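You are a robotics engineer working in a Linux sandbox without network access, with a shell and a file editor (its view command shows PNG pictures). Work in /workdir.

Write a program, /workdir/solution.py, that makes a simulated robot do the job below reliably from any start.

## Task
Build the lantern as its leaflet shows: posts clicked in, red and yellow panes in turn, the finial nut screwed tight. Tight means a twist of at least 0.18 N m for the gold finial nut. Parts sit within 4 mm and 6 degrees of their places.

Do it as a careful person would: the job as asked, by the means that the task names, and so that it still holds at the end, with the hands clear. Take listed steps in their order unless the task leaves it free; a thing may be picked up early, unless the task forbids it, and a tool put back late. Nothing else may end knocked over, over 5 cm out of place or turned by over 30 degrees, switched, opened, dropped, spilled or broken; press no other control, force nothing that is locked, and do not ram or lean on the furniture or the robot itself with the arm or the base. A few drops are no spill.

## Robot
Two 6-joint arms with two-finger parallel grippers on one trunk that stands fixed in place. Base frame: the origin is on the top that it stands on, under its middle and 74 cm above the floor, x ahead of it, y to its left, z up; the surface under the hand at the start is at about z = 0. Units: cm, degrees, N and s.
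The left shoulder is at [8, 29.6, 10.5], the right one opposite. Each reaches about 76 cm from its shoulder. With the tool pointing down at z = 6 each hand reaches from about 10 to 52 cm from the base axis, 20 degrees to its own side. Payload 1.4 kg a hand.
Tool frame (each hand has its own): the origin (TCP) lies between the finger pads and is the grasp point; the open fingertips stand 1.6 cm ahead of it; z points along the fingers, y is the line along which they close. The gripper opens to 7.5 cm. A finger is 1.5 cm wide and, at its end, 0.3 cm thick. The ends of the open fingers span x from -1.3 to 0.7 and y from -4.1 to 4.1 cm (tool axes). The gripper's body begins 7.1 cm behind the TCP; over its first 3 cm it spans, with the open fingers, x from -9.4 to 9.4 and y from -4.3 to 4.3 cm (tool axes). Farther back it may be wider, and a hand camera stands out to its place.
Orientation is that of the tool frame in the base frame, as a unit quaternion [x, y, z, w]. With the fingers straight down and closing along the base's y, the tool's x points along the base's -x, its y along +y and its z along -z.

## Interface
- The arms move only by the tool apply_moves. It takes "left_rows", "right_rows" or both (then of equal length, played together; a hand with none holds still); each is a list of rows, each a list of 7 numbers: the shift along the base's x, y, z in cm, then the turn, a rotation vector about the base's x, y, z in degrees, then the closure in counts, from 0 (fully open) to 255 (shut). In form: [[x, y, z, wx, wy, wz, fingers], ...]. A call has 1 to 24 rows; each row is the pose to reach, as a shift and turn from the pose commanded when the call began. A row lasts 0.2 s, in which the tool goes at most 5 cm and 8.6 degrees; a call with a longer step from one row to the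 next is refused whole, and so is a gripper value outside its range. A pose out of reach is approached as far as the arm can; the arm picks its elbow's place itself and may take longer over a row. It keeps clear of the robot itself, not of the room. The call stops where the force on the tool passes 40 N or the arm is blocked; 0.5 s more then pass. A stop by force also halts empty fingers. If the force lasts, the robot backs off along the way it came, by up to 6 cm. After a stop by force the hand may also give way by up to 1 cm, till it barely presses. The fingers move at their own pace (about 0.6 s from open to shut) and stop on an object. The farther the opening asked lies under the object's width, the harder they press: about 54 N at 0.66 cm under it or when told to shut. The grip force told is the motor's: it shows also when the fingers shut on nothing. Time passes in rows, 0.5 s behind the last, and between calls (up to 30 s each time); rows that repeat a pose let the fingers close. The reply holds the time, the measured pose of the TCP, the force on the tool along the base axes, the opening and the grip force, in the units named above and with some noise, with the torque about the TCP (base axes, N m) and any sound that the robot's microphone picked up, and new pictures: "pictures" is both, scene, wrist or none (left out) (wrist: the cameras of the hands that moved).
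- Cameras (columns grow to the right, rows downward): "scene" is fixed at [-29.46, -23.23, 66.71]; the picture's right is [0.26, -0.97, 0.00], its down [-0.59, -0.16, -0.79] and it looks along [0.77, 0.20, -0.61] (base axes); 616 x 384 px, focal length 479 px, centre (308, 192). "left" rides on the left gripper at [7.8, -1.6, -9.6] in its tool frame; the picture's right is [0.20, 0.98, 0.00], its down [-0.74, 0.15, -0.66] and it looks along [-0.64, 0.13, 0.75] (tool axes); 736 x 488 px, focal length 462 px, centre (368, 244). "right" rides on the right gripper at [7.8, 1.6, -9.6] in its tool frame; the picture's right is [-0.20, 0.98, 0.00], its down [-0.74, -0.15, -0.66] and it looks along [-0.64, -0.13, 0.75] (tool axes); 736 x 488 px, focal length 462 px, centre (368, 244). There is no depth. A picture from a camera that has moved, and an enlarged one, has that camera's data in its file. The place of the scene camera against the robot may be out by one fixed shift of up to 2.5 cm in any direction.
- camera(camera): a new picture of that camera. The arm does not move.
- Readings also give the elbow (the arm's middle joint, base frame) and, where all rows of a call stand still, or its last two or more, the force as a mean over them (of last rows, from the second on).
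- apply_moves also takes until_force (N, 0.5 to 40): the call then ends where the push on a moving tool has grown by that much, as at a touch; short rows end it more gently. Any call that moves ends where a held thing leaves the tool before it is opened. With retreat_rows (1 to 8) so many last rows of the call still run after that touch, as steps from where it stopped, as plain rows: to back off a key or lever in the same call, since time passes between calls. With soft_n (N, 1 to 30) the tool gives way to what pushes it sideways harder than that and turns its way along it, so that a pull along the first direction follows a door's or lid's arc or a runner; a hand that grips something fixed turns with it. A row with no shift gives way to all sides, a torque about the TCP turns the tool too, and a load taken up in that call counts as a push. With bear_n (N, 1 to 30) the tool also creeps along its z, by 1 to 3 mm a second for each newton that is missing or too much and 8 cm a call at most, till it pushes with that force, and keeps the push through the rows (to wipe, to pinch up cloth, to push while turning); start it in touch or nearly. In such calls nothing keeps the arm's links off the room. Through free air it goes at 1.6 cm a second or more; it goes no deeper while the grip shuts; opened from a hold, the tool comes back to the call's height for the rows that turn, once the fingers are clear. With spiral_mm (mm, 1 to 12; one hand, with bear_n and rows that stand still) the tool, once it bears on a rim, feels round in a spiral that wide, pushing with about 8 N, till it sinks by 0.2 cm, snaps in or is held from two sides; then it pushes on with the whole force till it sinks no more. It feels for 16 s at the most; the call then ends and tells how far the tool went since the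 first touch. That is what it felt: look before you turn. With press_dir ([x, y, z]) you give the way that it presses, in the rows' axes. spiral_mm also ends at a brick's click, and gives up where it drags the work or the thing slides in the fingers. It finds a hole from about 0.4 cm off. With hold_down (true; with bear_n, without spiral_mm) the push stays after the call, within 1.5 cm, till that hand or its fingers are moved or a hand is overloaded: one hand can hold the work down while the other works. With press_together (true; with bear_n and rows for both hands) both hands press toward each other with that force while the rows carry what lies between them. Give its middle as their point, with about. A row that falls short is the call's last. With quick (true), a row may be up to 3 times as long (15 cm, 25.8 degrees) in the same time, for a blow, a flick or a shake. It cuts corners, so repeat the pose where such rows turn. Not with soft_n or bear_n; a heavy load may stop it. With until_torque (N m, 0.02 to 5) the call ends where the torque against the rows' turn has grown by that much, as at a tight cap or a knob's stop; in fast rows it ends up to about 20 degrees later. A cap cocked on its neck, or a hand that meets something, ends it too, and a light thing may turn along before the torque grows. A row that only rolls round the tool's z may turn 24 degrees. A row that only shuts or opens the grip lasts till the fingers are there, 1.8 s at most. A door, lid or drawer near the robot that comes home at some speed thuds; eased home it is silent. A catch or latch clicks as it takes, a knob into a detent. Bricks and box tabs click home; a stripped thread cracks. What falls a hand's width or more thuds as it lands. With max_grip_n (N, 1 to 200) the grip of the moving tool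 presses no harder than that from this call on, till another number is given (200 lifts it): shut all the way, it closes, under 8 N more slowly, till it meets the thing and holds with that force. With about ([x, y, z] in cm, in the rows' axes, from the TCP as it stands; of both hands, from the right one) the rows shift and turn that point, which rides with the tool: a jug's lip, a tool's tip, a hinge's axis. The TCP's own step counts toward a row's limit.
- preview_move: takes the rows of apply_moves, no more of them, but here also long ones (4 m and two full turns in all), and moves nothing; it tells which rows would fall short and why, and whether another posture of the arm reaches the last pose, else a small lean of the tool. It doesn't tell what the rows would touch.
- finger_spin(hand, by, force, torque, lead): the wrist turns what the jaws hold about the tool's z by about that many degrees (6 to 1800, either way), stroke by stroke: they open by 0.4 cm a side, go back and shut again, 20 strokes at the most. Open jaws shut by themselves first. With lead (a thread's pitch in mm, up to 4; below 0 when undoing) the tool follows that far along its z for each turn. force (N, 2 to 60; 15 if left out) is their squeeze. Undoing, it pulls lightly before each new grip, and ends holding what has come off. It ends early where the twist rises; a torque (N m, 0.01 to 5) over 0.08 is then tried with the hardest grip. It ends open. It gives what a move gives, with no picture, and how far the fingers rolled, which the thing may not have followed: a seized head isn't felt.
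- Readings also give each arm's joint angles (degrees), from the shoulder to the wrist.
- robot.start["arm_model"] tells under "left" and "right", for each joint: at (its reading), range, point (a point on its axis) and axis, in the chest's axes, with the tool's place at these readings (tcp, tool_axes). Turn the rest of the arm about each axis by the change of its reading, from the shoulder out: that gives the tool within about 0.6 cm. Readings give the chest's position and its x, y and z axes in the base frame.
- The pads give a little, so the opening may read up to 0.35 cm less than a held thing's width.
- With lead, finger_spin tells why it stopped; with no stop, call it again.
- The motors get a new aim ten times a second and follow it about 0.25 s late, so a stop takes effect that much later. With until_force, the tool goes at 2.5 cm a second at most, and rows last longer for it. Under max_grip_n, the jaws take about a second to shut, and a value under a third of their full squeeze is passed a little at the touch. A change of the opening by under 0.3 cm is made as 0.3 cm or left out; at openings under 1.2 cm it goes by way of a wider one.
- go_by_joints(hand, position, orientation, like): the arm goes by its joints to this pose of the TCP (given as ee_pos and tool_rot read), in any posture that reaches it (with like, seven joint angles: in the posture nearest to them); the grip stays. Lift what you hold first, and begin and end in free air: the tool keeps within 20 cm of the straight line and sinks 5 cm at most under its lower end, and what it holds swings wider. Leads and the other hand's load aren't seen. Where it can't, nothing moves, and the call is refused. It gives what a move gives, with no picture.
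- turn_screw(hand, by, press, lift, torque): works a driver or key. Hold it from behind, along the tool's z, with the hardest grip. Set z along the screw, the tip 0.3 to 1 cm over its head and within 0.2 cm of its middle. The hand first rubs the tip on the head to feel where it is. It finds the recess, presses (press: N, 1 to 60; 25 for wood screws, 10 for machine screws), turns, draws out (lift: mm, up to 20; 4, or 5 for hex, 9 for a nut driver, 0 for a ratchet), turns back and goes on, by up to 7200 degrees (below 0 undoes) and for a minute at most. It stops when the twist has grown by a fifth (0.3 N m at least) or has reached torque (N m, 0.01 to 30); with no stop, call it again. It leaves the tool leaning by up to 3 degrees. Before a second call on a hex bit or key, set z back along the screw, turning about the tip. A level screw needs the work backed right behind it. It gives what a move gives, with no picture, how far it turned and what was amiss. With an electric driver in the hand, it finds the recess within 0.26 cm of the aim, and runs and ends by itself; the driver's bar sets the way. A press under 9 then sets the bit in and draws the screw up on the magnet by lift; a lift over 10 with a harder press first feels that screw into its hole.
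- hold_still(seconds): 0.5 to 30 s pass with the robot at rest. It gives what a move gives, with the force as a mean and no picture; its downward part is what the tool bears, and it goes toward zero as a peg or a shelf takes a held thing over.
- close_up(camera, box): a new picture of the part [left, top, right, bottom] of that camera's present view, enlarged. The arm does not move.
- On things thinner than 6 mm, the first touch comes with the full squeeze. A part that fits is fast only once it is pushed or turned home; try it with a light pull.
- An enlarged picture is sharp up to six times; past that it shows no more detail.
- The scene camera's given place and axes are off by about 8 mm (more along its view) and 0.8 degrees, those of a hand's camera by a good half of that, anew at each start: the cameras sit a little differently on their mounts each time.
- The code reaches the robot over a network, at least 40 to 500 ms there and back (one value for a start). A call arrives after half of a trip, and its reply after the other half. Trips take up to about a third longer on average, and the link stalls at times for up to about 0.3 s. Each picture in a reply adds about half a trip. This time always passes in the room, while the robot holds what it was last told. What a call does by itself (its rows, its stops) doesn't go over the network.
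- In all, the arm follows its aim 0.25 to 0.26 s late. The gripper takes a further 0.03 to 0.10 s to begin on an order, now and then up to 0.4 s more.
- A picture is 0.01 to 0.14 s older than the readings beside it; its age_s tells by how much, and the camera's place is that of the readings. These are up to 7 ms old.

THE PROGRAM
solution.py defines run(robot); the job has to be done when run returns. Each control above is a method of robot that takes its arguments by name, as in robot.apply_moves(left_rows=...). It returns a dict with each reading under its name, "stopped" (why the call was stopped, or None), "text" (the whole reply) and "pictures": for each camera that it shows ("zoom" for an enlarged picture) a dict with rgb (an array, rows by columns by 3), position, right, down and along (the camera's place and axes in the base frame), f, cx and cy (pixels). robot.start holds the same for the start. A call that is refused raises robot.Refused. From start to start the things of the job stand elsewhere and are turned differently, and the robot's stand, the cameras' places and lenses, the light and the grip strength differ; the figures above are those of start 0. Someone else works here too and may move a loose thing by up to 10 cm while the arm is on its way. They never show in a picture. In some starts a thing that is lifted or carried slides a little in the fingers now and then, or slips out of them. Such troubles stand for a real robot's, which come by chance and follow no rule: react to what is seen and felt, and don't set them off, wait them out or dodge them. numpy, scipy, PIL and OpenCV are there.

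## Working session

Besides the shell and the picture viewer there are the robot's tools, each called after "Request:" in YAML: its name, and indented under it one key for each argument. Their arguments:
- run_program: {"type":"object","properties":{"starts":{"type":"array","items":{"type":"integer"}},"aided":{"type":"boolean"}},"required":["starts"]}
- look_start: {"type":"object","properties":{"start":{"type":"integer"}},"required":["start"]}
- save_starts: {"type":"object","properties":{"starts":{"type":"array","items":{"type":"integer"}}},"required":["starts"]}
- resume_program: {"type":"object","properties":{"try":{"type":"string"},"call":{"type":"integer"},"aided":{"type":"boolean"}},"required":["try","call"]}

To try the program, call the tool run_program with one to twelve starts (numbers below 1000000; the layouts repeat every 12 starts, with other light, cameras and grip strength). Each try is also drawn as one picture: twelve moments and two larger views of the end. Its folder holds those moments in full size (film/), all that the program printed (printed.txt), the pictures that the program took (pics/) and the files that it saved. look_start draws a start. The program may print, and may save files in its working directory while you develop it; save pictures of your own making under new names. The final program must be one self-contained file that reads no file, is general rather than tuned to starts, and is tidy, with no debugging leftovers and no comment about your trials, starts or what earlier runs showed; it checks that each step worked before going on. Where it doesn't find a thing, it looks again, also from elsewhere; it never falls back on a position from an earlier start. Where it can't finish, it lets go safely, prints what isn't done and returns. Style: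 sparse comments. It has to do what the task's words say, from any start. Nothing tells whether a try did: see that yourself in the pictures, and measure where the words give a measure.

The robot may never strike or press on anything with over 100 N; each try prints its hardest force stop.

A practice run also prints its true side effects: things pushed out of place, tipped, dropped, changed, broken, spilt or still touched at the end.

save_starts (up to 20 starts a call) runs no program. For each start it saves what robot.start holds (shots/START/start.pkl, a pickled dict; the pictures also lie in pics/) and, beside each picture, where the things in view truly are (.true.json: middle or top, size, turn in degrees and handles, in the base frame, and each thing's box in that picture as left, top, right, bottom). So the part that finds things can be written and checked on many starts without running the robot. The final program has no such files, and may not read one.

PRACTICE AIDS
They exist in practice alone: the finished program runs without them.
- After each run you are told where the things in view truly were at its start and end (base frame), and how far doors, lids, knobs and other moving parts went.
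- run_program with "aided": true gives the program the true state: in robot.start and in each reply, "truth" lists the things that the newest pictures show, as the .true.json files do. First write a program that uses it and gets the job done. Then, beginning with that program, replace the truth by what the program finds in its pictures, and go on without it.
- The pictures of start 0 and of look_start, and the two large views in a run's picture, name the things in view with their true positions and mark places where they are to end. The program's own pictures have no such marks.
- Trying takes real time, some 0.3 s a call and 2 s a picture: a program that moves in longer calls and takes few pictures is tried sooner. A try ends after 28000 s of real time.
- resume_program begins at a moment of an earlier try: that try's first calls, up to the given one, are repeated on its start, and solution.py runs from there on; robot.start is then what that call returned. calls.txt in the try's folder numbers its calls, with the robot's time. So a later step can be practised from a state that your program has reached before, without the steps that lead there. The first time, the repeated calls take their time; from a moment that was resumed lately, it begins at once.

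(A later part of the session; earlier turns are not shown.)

```bash
cd /workdir && cat src/e_plan.py
```

```text
# ------------------------------------------------------ grasps and regrasps

class Hold:
    """One way to grip a part. Pinches: height on the part, offset across it, depth along the fingers, merit.

    use: "final" if it will do for the lantern, "stopover" if it won't, "fallen" if it is only for a part that lies about.
    low: how far below the pinch the fingertips may feel for the table.
    """

    def __init__(self, pinches, width, opening, grip, leans=(-65, 65), headings=(0,), liked=10, rolls=(0,), use="final", low=0):
        self.width, self.opening, self.grip, self.use, self.low = width, opening, grip, use, low
        found = [(pose((x, 0, z), pointing(a, lean)) @ pose((0, 0, -depth), rz(roll)), merit - abs(lean - liked) / 15 - abs(roll) / 5)
                 for z, x, depth, merit in pinches for lean in range(leans[0], leans[1] + 1, 5) for a in headings for roll in rolls]
        self.poses, self.merit = (np.array(column) for column in zip(*found))
        self.height = pinches[0][0]


PANE_HOLDS = [Hold([(z, x, 0.4, merit - abs(x) / 2) for z, merit in ((8.1, 0), (8.7, -1.5)) for x in (-1.2, -0.6, 0, 0.6, 1.2)],
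                   0.39, 2.4, 40),
              Hold([(7.9, 0, 0.3, 0)], 5.06, 6.8, 12, headings=(90,), use="stopover"),
              Hold([(z, 0, 1.6, z / 4 - 5) for z in (7.9, 6.2, 4.5, 2.9, 1.2)], 5.06, 6.8, 20, (-130, 130), (90,), use="fallen", low=0.2),
              Hold([(z, 0, 0.9, 0) for z in (7.9, 6.2, 4.5, 2.9, 1.2)], 5.06, 6.8, 20, (-150, 150), (90,), use="fallen"),
              Hold([(z, x, 0.7, -1) for z, x in ((1, 0), (1, -1.7), (1, 1.7), (4.5, -1.7), (4.5, 1.7), (8.1, -1.7), (8.1, 1.7))],
                   0.39, 2, 40, (-180, 175), use="fallen")]
HOLDS = {"post": [Hold([(7.9, 0, 0.1, 0)], 1.35, 3.4, 200),
                  Hold([(z, 0, 1.15, -3 - abs(z - 6)) for z in (6, 7.9, 4, 2)], 1.3, 2.7, 200, (-150, 150), use="fallen", low=0.2)],
         "red": PANE_HOLDS, "yellow": PANE_HOLDS,
         "ring": [Hold([(3.2, 0, 0.7, 0), (3.7, 0, 0.9, -1)], 4, 6.4, 20),
                  Hold([(2.6, 0, 0.7, -3)], 4, 6.4, 20, (-140, 140), liked=0, use="fallen")],
         "roof": [Hold([(3.3, 0, 0.9, 0)], 3.7, 6, 200, headings=(0, 15, 30, 45))],
         "nut": [Hold([(0.9, 0, 1.2, 0), (1.1, 0, 1.1, -0.5)], 2.7, 4.6, 200, (10, 35), liked=20, low=0.6),
                 Hold([(0.9, 0, 1.2, 5)], 2.8, 5.2, 30, (-140, 140), liked=0, rolls=(-16, 0, 16), use="stopover")]}
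TURNS = {"post": 36, "red": 2, "yellow": 2, "ring": 36, "roof": 6, "nut": 36}
FIRST_TURN, LIFTS = 60, pose([(0, 0, 1.5), (0, 0, 3)])
Plan = namedtuple("Plan", "score arm hold grasp pick place seat")


def alike(kind):
    """The turns about a part's axis that change nothing."""
    return pose(R=rz(np.arange(TURNS[kind]) * 360 / TURNS[kind]))


def backed(T, cm):
    return T @ pose((0, 0, -cm))


def weakest(*scores):
    """A chain's score: near that of its weakest link, but the others count a little."""
    return 2 - 3 * np.logaddexp.reduce(-np.array(scores) / 3)


class Seat:
    """A place for a part, on a holder or on the table.

    way: shifts from there on the way in. mouth: how much higher the part rests if it misses.
    poses: the part's allowed poses in the seat's frame. settled: the pose that it takes once let go.
    turns: angles through which the hand has to turn the part there.
    """

    def __init__(self, kind, holder, T, way, mouth=0, poses=None, settled=None, turns=()):
        self.kind, self.holder, self.node = kind, holder, Node(None, T, holder)
        self.way, self.mouth, self.settled, self.turns = np.array(way, float), mouth, settled, turns
        self.part, self.loose = None, False
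        self.poses = alike(kind) if poses is None else poses

    def takes(self, part):
        """Whether the seat is empty and made for such a part; a rack's slots take panes of either colour."""
        return not self.part and (part.kind == self.kind or part.kind == "yellow" and self.holder.kind == "pane rack")

    def twin(self):
        """The same place, as a stopover."""
        return Seat(self.kind, self.holder, self.node.T, self.way, self.mouth)

    def shifts(self):
        return self.way @ self.holder.world()[:3, :3].T if self.holder else self.way

    def moves(self):
        return [*pose(self.shifts()), *(orbit(np.eye(4), self.node.place, a) for a in self.turns)]


def lantern_seats(base, arms):
    """The places of the parts, in the order of the leaflet. Slots near a shoulder come first, as they may need a stopover."""
    seats = [Seat("ring", base, pose((0, 0, DECK)), [(0, 0, 13.5), (0, 0, 12.2)], ROD_TOP - DECK)]
    seats += [Seat("post", base, pose(R=rz(a)) @ pose((CIRCLE, 0, 1.4)), [(0, 0, 3.2), (0, 0, 1.6)], 1.2)
              for a in range(0, 360, 60)]
    for kind, first in (("red", 30), ("yellow", 90)):
        slots = [Seat(kind, base, pose(R=rz(a)) @ pose((APOTHEM, 0, 1.1), rz(90)),
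                      [rz(a) @ (2.6, 0, 2.5), (0, 0, 2.3), (0, 0, 1.9)], 1.5) for a in range(first, 360, 120)]
        seats += sorted(slots, key=lambda slot: min(norm(slot.node.place - arm.root) for arm in arms))
    return seats + [Seat("roof", base, pose((0, 0, ROOF_SEAT)), [(0, 0, 6.2), (0, 0, 4.6)], 3.65),
                    Seat("nut", base, pose((0, 0, ROD_TOP - 0.3)), [(0, 0, 2.2), (0, 0, 0.9)], 0.3,
                         turns=(30, -30, -FIRST_TURN))]


def rack_seats(rack):
    if rack.kind == "post rack":
        return [Seat("post", rack, pose((x, y, 0.8)), [(0, 0, 3.2), (0, 0, 1.6)], 1.2) for x in (-3.5, 3.5) for y in (-7, 0, 7)]
    return [Seat("red", rack, pose((x, y, 0.5)), [(0, 0, 3.5), (0, 0, 1.9)], 1.5) for x in (-4.3, 4.3) for y in (-7.5, 0, 7.5)]


class Planner:
    """Chooses arm and grasp, and where no single grasp will do, a place to set the part down in between."""

    def __init__(self, room, part):
        self.room, self.part = room, part
        self.holds = [hold for hold in HOLDS[part.kind] if hold.use != "fallen" or part.parent is None]

    def ease(self, arm, hold, T, moves):
        """For tool poses T that hold the part, how easy it is to come, hold and leave; -inf where it can't."""
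        over = shifted(T, 0.5 * UP) if hold.low and hold.use == "fallen" else T
        stages = [(over, hold.opening, 0), (backed(T, 2.5), hold.opening, 0.3), (backed(T, 5), hold.opening, 0.5)]
        stages += [(over, hold.width, 0.25)] + [(move @ T, hold.width, 0) for move in moves]
        solved, other = [arm.solve(S) for S, _, _ in stages], self.room.other(arm)
        parked = [other.solve(other.parking())[0]]
        room, bent = np.min([r for _, r in solved], 0), np.abs(solved[0][0])
        tips = apply(T, block(1.3, hold.opening + 0.6, 1.5, 1.55, (0.1, 0)))[..., 2].min(-1)
        from_above = (T[..., 2, 2] < -0.2) & (tips > (-1 if hold.low else 0.1))
        ok = np.nonzero((room > 1) & (bent[..., 0] < 1.65) & (bent[..., 4] < 1.25) & from_above)
        gap, least = np.full(len(ok[0]), 1.2), -0.6 - min(self.room.whim, 0.6)
        for k, ((q, _), (_, width, more)) in enumerate(zip(solved, stages)):
            live = gap > least
            if live.any():
                gap[live] = np.minimum(gap[live], arm.clearance(q[ok][live], width, False, [self.part], parked[:k == 2]) - more)
        score, last_resort = np.full(room.shape, -np.inf), (gap < 0.05) | (room[ok] < 3)
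        score[ok] = np.where(gap > least, 3 * gap + np.minimum(room[ok], 12) / 4 - bent[ok][:, 4] - 10 * last_resort, -np.inf)
        return score

    def options(self, poses, moves=LIFTS, among=None, final=False):
        """For each arm and hold: the ease of each grasp with the part in the best of these poses, and the tool's pose."""
        found = {}
        for arm in self.room.arms:
            for hold in self.holds:
                T = poses[None] @ hold.poses[:, None]
                score = np.full(T.shape[:2], -np.inf)
                wanted = np.isfinite(among[arm, hold][0]) if among else np.ones(len(T), bool)
                if wanted.any() and (hold.use == "final" or not final):
                    score[wanted] = self.ease(arm, hold, T[wanted], moves)
                found[arm, hold] = score.max(1), T[np.arange(len(T)), score.argmax(1)]
        return found

    def as_held(self, arm, hold, seat):
        """The best way into a seat with the grasp that the hand has now."""
        T = seat.node.world() @ seat.poses @ inv(self.part.T)
        score = self.ease(arm, hold, T, seat.moves())
        return Plan(score.max(), arm, hold, None, None, T[score.argmax()], seat)

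    def link(self, picks, places, seat):
        plans = []
        for (arm, hold), (a, pick) in picks.items():
            b, place = places[arm, hold]
            score = hold.merit + a + b + arm.random.normal(0, self.room.whim, len(a))
            k = np.argmax(score)
            plans.append(Plan(score[k], arm, hold, hold.poses[k], pick[k], place[k], seat))
        return max(plans, key=lambda plan: plan.score)

    def into(self, seat, picks=None, final=False):
        return self.options(seat.node.world() @ seat.poses, seat.moves(), picks, final)

    def out_of(self, T):
        return self.options(T @ alike(self.part.kind))

    def in_place(self, seat):
        """The best grasp of the part as it sits in its seat."""
        picks = self.options(self.part.world() @ alike(self.part.kind), seat.moves()[1:], final=True)
        return self.link(picks, picks, seat)

    def direct(self, seat):
        self.picks = self.out_of(self.part.world())
        return self.link(self.picks, self.into(seat, self.picks, True), seat)

    def detour(self, seat, spares):
        """The first move of the best chain of two or three."""
        end, stops = self.into(seat, final=True), []
        for spare in spares:
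            leave = self.out_of(spare.node.world() @ (spare.poses[0] if spare.settled is None else spare.settled))
            stops.append((self.link(self.picks, self.into(spare, self.picks), spare), leave, self.link(leave, end, seat).score))
        chains = [(weakest(first.score, last), first) for first, _, last in stops]
        if max((score for score, _ in chains), default=-np.inf) < 2:
            for second, _, last in stops:
                if np.isfinite(last):
                    come = self.into(second.seat)
                    chains += [(weakest(first.score, self.link(leave, come, None).score, last) - 1, first) for first, leave, _ in stops]
        score, first = max(chains, key=lambda chain: chain[0], default=(-np.inf, None))
        return first and first._replace(score=score)

    def openness(self, P):
        """Rates places on the table by the room round them and by how easy they are to reach."""
        room = self.room
        gap = np.min([gap_to(t, P) - 2 * (extent([t])[:, 2].max() > 5) for t in room.things + room.fixed if t is not self.part], 0)
        gap = np.minimum(gap, inside(room.ground_fence, P) - 2)
        reach = np.min([np.abs(norm(P[..., :2] - arm.root[:2], axis=-1) - 31) for arm in room.arms], 0)
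        return gap, np.minimum(gap, 12) - np.maximum(reach - 7, 0) / 2

    def free_spots(self, n):
        P = spots(np.arange(12, 54, 2), np.arange(-36, 37, 2), 0.5)
        gap, score = self.openness(P)
        score, found = np.where(gap > 3, score, -np.inf), []
        while len(found) < n and np.isfinite(score.max()):
            found.append(P[np.argmax(score)] * (1, 1, 0))
            score[norm(P - found[-1], axis=1) < 7] = -np.inf
        return found

    def pushes(self, n=3000):
        """Level pushes of the part toward open table: where the fingertips start, their shift, and what it is worth."""
        room, part, random = self.room, self.part, self.room.left.random
        B, r = apply(part.world(), CARGO[part.kind][:, :3]), CARGO[part.kind][:, 3]
        way, length = rz(random.uniform(0, 360, n))[:, :, 0], random.uniform(3, 14, (n, 1))
        met = B[random.integers(len(B), size=n)]
        behind = met[:, None] - way[:, None] * np.arange(0.5, 11, 0.25)[:, None]
        tip = behind[np.arange(n), np.argmax(gap_to(part, behind) > 1.2, 1)]
        tip[:, 2] = np.maximum(met[:, 2] - 0.3, 0.25)
        moved = B + (way * length)[:, None, None] * np.linspace(0, 1, 7)[:, None, None]
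        gap = np.min([gap_to(t, moved) - r for t in room.things + room.fixed if t is not part], 0).min(2)
        jammed = np.maximum(min(gap[0, 0], 0) - gap.min(1), 0)
        to_go = cdist(moved[:, -1].mean(1), self.free_spots(6) or [B[0]]).min(1)
        worth = (np.minimum(self.openness(moved[:, -1] * (1, 1, 0))[1].min(1), 4) / 2 - to_go / 2 - 6 * jammed
                 - norm(np.cross(met - B.mean(0), way), axis=1) + random.normal(0, room.whim, n))
        return tip, way * (length + 0.8), worth

    def shove(self):
        """The best push that an arm can do with its fingers shut: arm, first pose and shift; or None."""
        tips, shifts, worths = self.pushes()
        strokes, k = [], np.repeat(np.argsort(-worths)[:1200], 25)
        for arm in self.room.arms:
            other, draw = self.room.other(arm), lambda a, b: arm.random.uniform(a, b, len(k))
            R = pointing(heading(tips[k] - arm.root) + draw(-120, 120), draw(-40, 65)) @ turn(0, draw(-0.6, 0.6))
            T, shift, worth = pose(tips[k] - 1.6 * R[:, :, 2], R), shifts[k], worths[k] - R[:, 2, 2]
            stages = [(shifted(T, s * shift + z * UP), [self.part]) for s, z in ((1, 0.4), (0.6, 0.4), (0.3, 0.4), (1, 3))]
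            for S, skip in [(backed(shifted(T, 0.4 * UP), cm), []) for cm in (0, 2.5, 5)] + stages:
                q, space = arm.solve(S)
                worth[(space < 3) | (np.abs(q[:, 0]) > 1.65) | (np.abs(q[:, 4]) > 1.2)] = -np.inf
                live = np.flatnonzero(np.isfinite(worth))
                if len(live):
                    gap = arm.clearance(q[live], 0, False, skip, [other.solve(other.parking())[0]])
                    worth[live] += np.where(gap > -0.2, np.minimum(gap, 1) - 1, -np.inf) / 2
            strokes.append((worth.max(), arm, T[worth.argmax()], shift[worth.argmax()]))
        best = max(strokes, key=lambda stroke: stroke[0])
        return best[1:] if np.isfinite(best[0]) else None

    def table_seats(self, many, tilts=(90,)):
        """Places on the table; a post or pane is put down with one of these tilts, and comes to lie flat."""
        kind, seats, way = self.part.kind, [], [(0, 0, 3), (0, 0, 1)]
        for spot in self.free_spots(12 if many else 4):
            arm = min(self.room.arms, key=lambda arm: norm(spot - arm.root))
            turned = [pose(spot, rz(heading(arm.root - spot) + a)) for a in (range(0, 360, 40) if many else (0, 70, -70))]
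            if kind == "roof" or kind == "ring" and self.part.axis[2] > 0.7:
                seats.append(Seat(kind, None, pose(spot), way))
            elif kind in ("ring", "nut"):
                tipped = [pose((0, 0, 0.43 * BULK[kind][0][0]), rz(a) @ ry(t)) for t in (-26, 26) for a in range(0, 360, 15)]
                seats.append(Seat(kind, None, pose(spot), way, poses=np.array(tipped), settled=np.eye(4)))
                rims = [np.eye(4)] + [pose((0, 0, 1.05), ry(30))] * (kind == "ring")
                poses = np.concatenate([T @ LYING[kind] @ TWOFOLD for T in rims])
                seats += [Seat(kind, None, T, way, poses=poses, settled=LYING[kind]) for T in turned]
            else:
                poses = np.concatenate([pose(LYING[kind][:3, 3] + z * UP, ry(t - 90) @ LYING[kind][:3, :3]) @ TWOFOLD
                                        for t in tilts for z in (0, 0.8)[:1 + (kind != "post")]])
                seats += [Seat(kind, None, T @ TWOFOLD[1], way, poses=poses, settled=LYING[kind]) for T in turned]
        return seats
```

```bash
cd /workdir && cat w/ed.py w/lib.py w/sum.sh w/log.sh w/r.sh && ls -d runs/044* && w/log.sh runs/044*324* 170 | grep -n "review\|scan\|Setback\|sweep" | head -60
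```

```text
def sub(f,a,b):
    f='/workdir/'+f;s=open(f).read();assert s.count(a)==1,(f,s.count(a),a);open(f,'w').write(s.replace(a,b))
def between(f,a,b,new):
    f='/workdir/'+f;s=open(f).read();i=s.index(a);j=s.index(b,i+1) if b else len(s);open(f,'w').write(s[:i]+new+s[j:])
import glob
exec(''.join(open(f).read() for f in sorted(glob.glob('/workdir/src/*.py'))))
exec(open('/workdir/w/dev.py').read());exec(open('/workdir/w/aid.py').read())
np.set_printoptions(suppress=True,precision=2,linewidth=180)
class Fake:
    class Refused(Exception): pass
    def __init__(s,start): s.start=start
def loadfit(run,n):
    k=pickle.load(open(f'{run}/k{n:04d}.pkl','rb'));P=sorted((f for f in glob.glob(run+'/pics/*.png') if '/000_' not in f),key=lambda f:int(f.split('/')[-1].split('_')[0]))
    N=[Node(kind,T) for kind,T,_ in k['nodes']]
    for nd,(_,_,p) in zip(N,k['nodes']): nd.parent=None if p is None else N[p]
    looks=[]
    for (pos,f,i),c,T in k['looks']:
        p=loadpng(P[i-1]);assert norm(p['position']-pos)<.05,(p['position'],pos)
        looks.append((View(p,N[c]),[N[t] for t in T]))
    return Fit(looks,{N[i]:x for i,x in k['free'].items()},[N[i] for i in k['things']]),k['truth']
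def loadjob(run,n):
    job=loads(open(f'{run}/s{n:04d}.pkl','rb').read(),None);job.room.whim=0;return job
def loadshots(job,run,a,b):
    out=[]
    for f in sorted(glob.glob(run+'/pics/*.png'),key=lambda f:int(f.split('/')[-1].split('_')[0])):
        n,name=f.split('/')[-1][:-4].split('_')
        if a<=int(n)<=b and name in HANDS:
            p=loadpng(f);arm=getattr(job.room,name);o=job.room.other(arm)
            for x in (arm,o): x.shift,x.skew,x.width=np.zeros(3),np.eye(3),0
            o.put(o.solve(o.parking())[0]);arm.put(inverse(arm.root,campose(p)@inv(arm.mount))[0]);out.append(Shot(p,arm));out[-1].name=n
    return out
#!/bin/bash
# notable lines of a batch
for d in /workdir/runs/$1_*; do echo "== $(basename $d) $(grep -c '^  miss' $d/log.txt) hovers; $(grep twist $d/log.txt)"; grep "CUT\|PRESS\|SHOVE" $d/log.txt | grep -v "was asked\|amount asked" | sed 's/"[a-z]* joints allow[^"]*", //; s/ cam .* F / F /' | cut -c1-${2:-260} | head -5; done
#!/bin/bash
# short view of a run's log
f=$1/log.txt; [ -f $f ] || f=$1/printed.txt
grep -v "scan\|sighting\|sweep\|^  CUT.*was asked" $f | sed "s/ None//g; s/\[\"stopped in row.*//; s/\['stopped in row.*/STOP/; s/ \[\]$//" | cut -c1-${2:-170}
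#!/bin/bash
# r.sh RUN N [driver]: build for resume from checkpoint N of RUN
cd /workdir; python3 - <<P > w/state.py
import base64,zlib
print('STATE=',repr(base64.b64encode(zlib.compress(open('runs/$1/s%04d.pkl'%$2,'rb').read())).decode()));print('STATE_N=$2')
P
w/x.sh w/state.py ${3:-w/x6.py}
runs/044_start306
runs/044_start320
runs/044_start321
runs/044_start322
runs/044_start323
runs/044_start324
runs/044_start325
runs/044_start326
147:Setback: the red slipped out of the fingers
148:  review base 0.88 [0.2 0.1] [0.9 0.9 0.9 0.7 0.9 1. ]
149:  review pane rack 0.91 [0.1 0.2] [1.  1.  0.9 0.6]
150:  review post rack 0.96 [0.3 0.3] [1.]
151:  review roof 0.9 [0.1 0.2] [0.9]
152:  review nut 0.87 [0.3 0.5] [1.]
178:  review base 0.89 [0.1 0.1] [0.9 1.  0.9 0.9 0.9 1.  0.8 0.7 1.  0.9]
179:  review pane rack 0.86 [0.1 0.2] [0.9 1.  0.9 0.1]
180:  review post rack 0.93 [0.3 0.1] [1.]
181:  review roof 0.9 [0.1 0.2] [0.9]
182:  review nut 0.81 [0.2 0. ] [0.9]
286:  review base 0.9 [0.1 0.2] [0.9 1.  1.  0.6 1.  1.  0.9 0.6 1.  0.9]
287:  review pane rack 0.89 [0.1 0.3] [0.9 0.9 0.9]
288:  review post rack 0.96 [0.2 0.3] [1.]
289:  review roof 0.94 [0.1 0.1] [1.]
290:  review nut 0.84 [0.2 1.1] [1.]
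324:  review base 0.87 [0.  0.2] [0.9 1.  1.  0.6 0.6 0.9 0.9 0.7 0.9 0.9]
325:  review pane rack 0.89 [0.  0.1] [1.  1.  0.6]
326:  review post rack 0.61 [0.2 0. ] [0.6]
327:  review roof 0.85 [0.1 0.1] [0.9]
328:  review nut 0.9 [0.2 1.1] [1.]
420:  review base 0.88 [0.  0.1] [0.9 0.9 1.  0.9 0.8 1.  0.9 0.6 0.9 1. ]
421:  review pane rack 0.88 [0.2 0.3] [1.  0.9 1.  0.6]
422:  review roof 0.91 [0.1 0.1] [0.9]
423:  review nut 0.8 [0.2 0.7] [0.9]
444:  review base 0.9 [0. 0.] [0.9 0.9 1.  0.4 0.7 0.9 0.9 0.6 1.  0.9]
445:  review pane rack 0.97 [0.2 0.4] [1. 1. 1. 1.]
446:  review roof 0.93 [0.1 0. ] [1.]
447:  review nut 0.65 [0.7 0.6]
486:Setback: the fingers did not get the red
487:  review base 0.85 [0.1 0.1] [0.9 0.9 0.9 0.6 0.9 1.  0.9 0.4 0.9 0.9]
488:  review pane rack 0.96 [0.  0.1] [1. 1. 1.]
489:  review roof 0.97 [0.1 0. ] [1.]
490:  review nut 0.82 [0.1 0.3] [0.9]
491:  review red 0.87 [0.5 3.6] [0.9]
507:Setback: the fingers did not get the red
508:  review base 0.86 [0.1 0.1] [0.9 0.9 1.  0.4 0.8 1.  0.9 0.6 1.  1. ]
509:  review pane rack 0.93 [0.1 0.2] [1. 1.]
510:  review roof 0.93 [0.3 0.1] [1.]
511:  review nut 0.79 [0.2 0.5] [0.9]
512:  review red 0.96 [0.2 3.1] [1.]
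528:Setback: the fingers did not get the red
529:  review base 0.87 [0.1 0.1] [0.9 1.  1.  0.8 0.8 0.7 0.9 0.6 0.9 0.9]
530:  review pane rack 0.89 [0.1 0.2] [1.  0.9 0.8 0.9]
531:  review roof 0.96 [0.4 0.2] [1.]
532:  review nut 0.76 [0.1 0.4] [0.9]
533:  review red 0.97 [0.3 1. ] [1.]
547:  review base 0.81 [0.1 0.1] [0.9 1.  0.8 0.5 0.9 1.  0.8 0.4 1.  0.9]
548:  review pane rack 0.91 [0.1 0.1] [0.9 1.  0.8]
549:  review roof 0.95 [0.1 0.2] [1.]
550:  review nut 0.72 [0.1 0.2] [0.8]
600:Setback: the fingers did not get the red
601:  review base 0.88 [0.  0.3] [0.9 1.  1.  0.7 0.6 0.9 0.8 0.9 1.  0.9]
602:  review pane rack 0.9 [0.1 0.1] [0.9 1.  0.9 0.8]
603:  review roof 0.96 [0.3 0.1] [1.]
604:  review nut 0.89 [0.1 0.2] [1.]
605:  review red 0.44 [0.3 0.1] [0.5]
606:  review post rack nan [0. 0.]
626:Setback: the left arm was stopped on its way
627:  review base 0.87 [0.1 0.3] [0.9 0.9 1.  0.7 0.8 0.9 0.9 1.  0.9]
```

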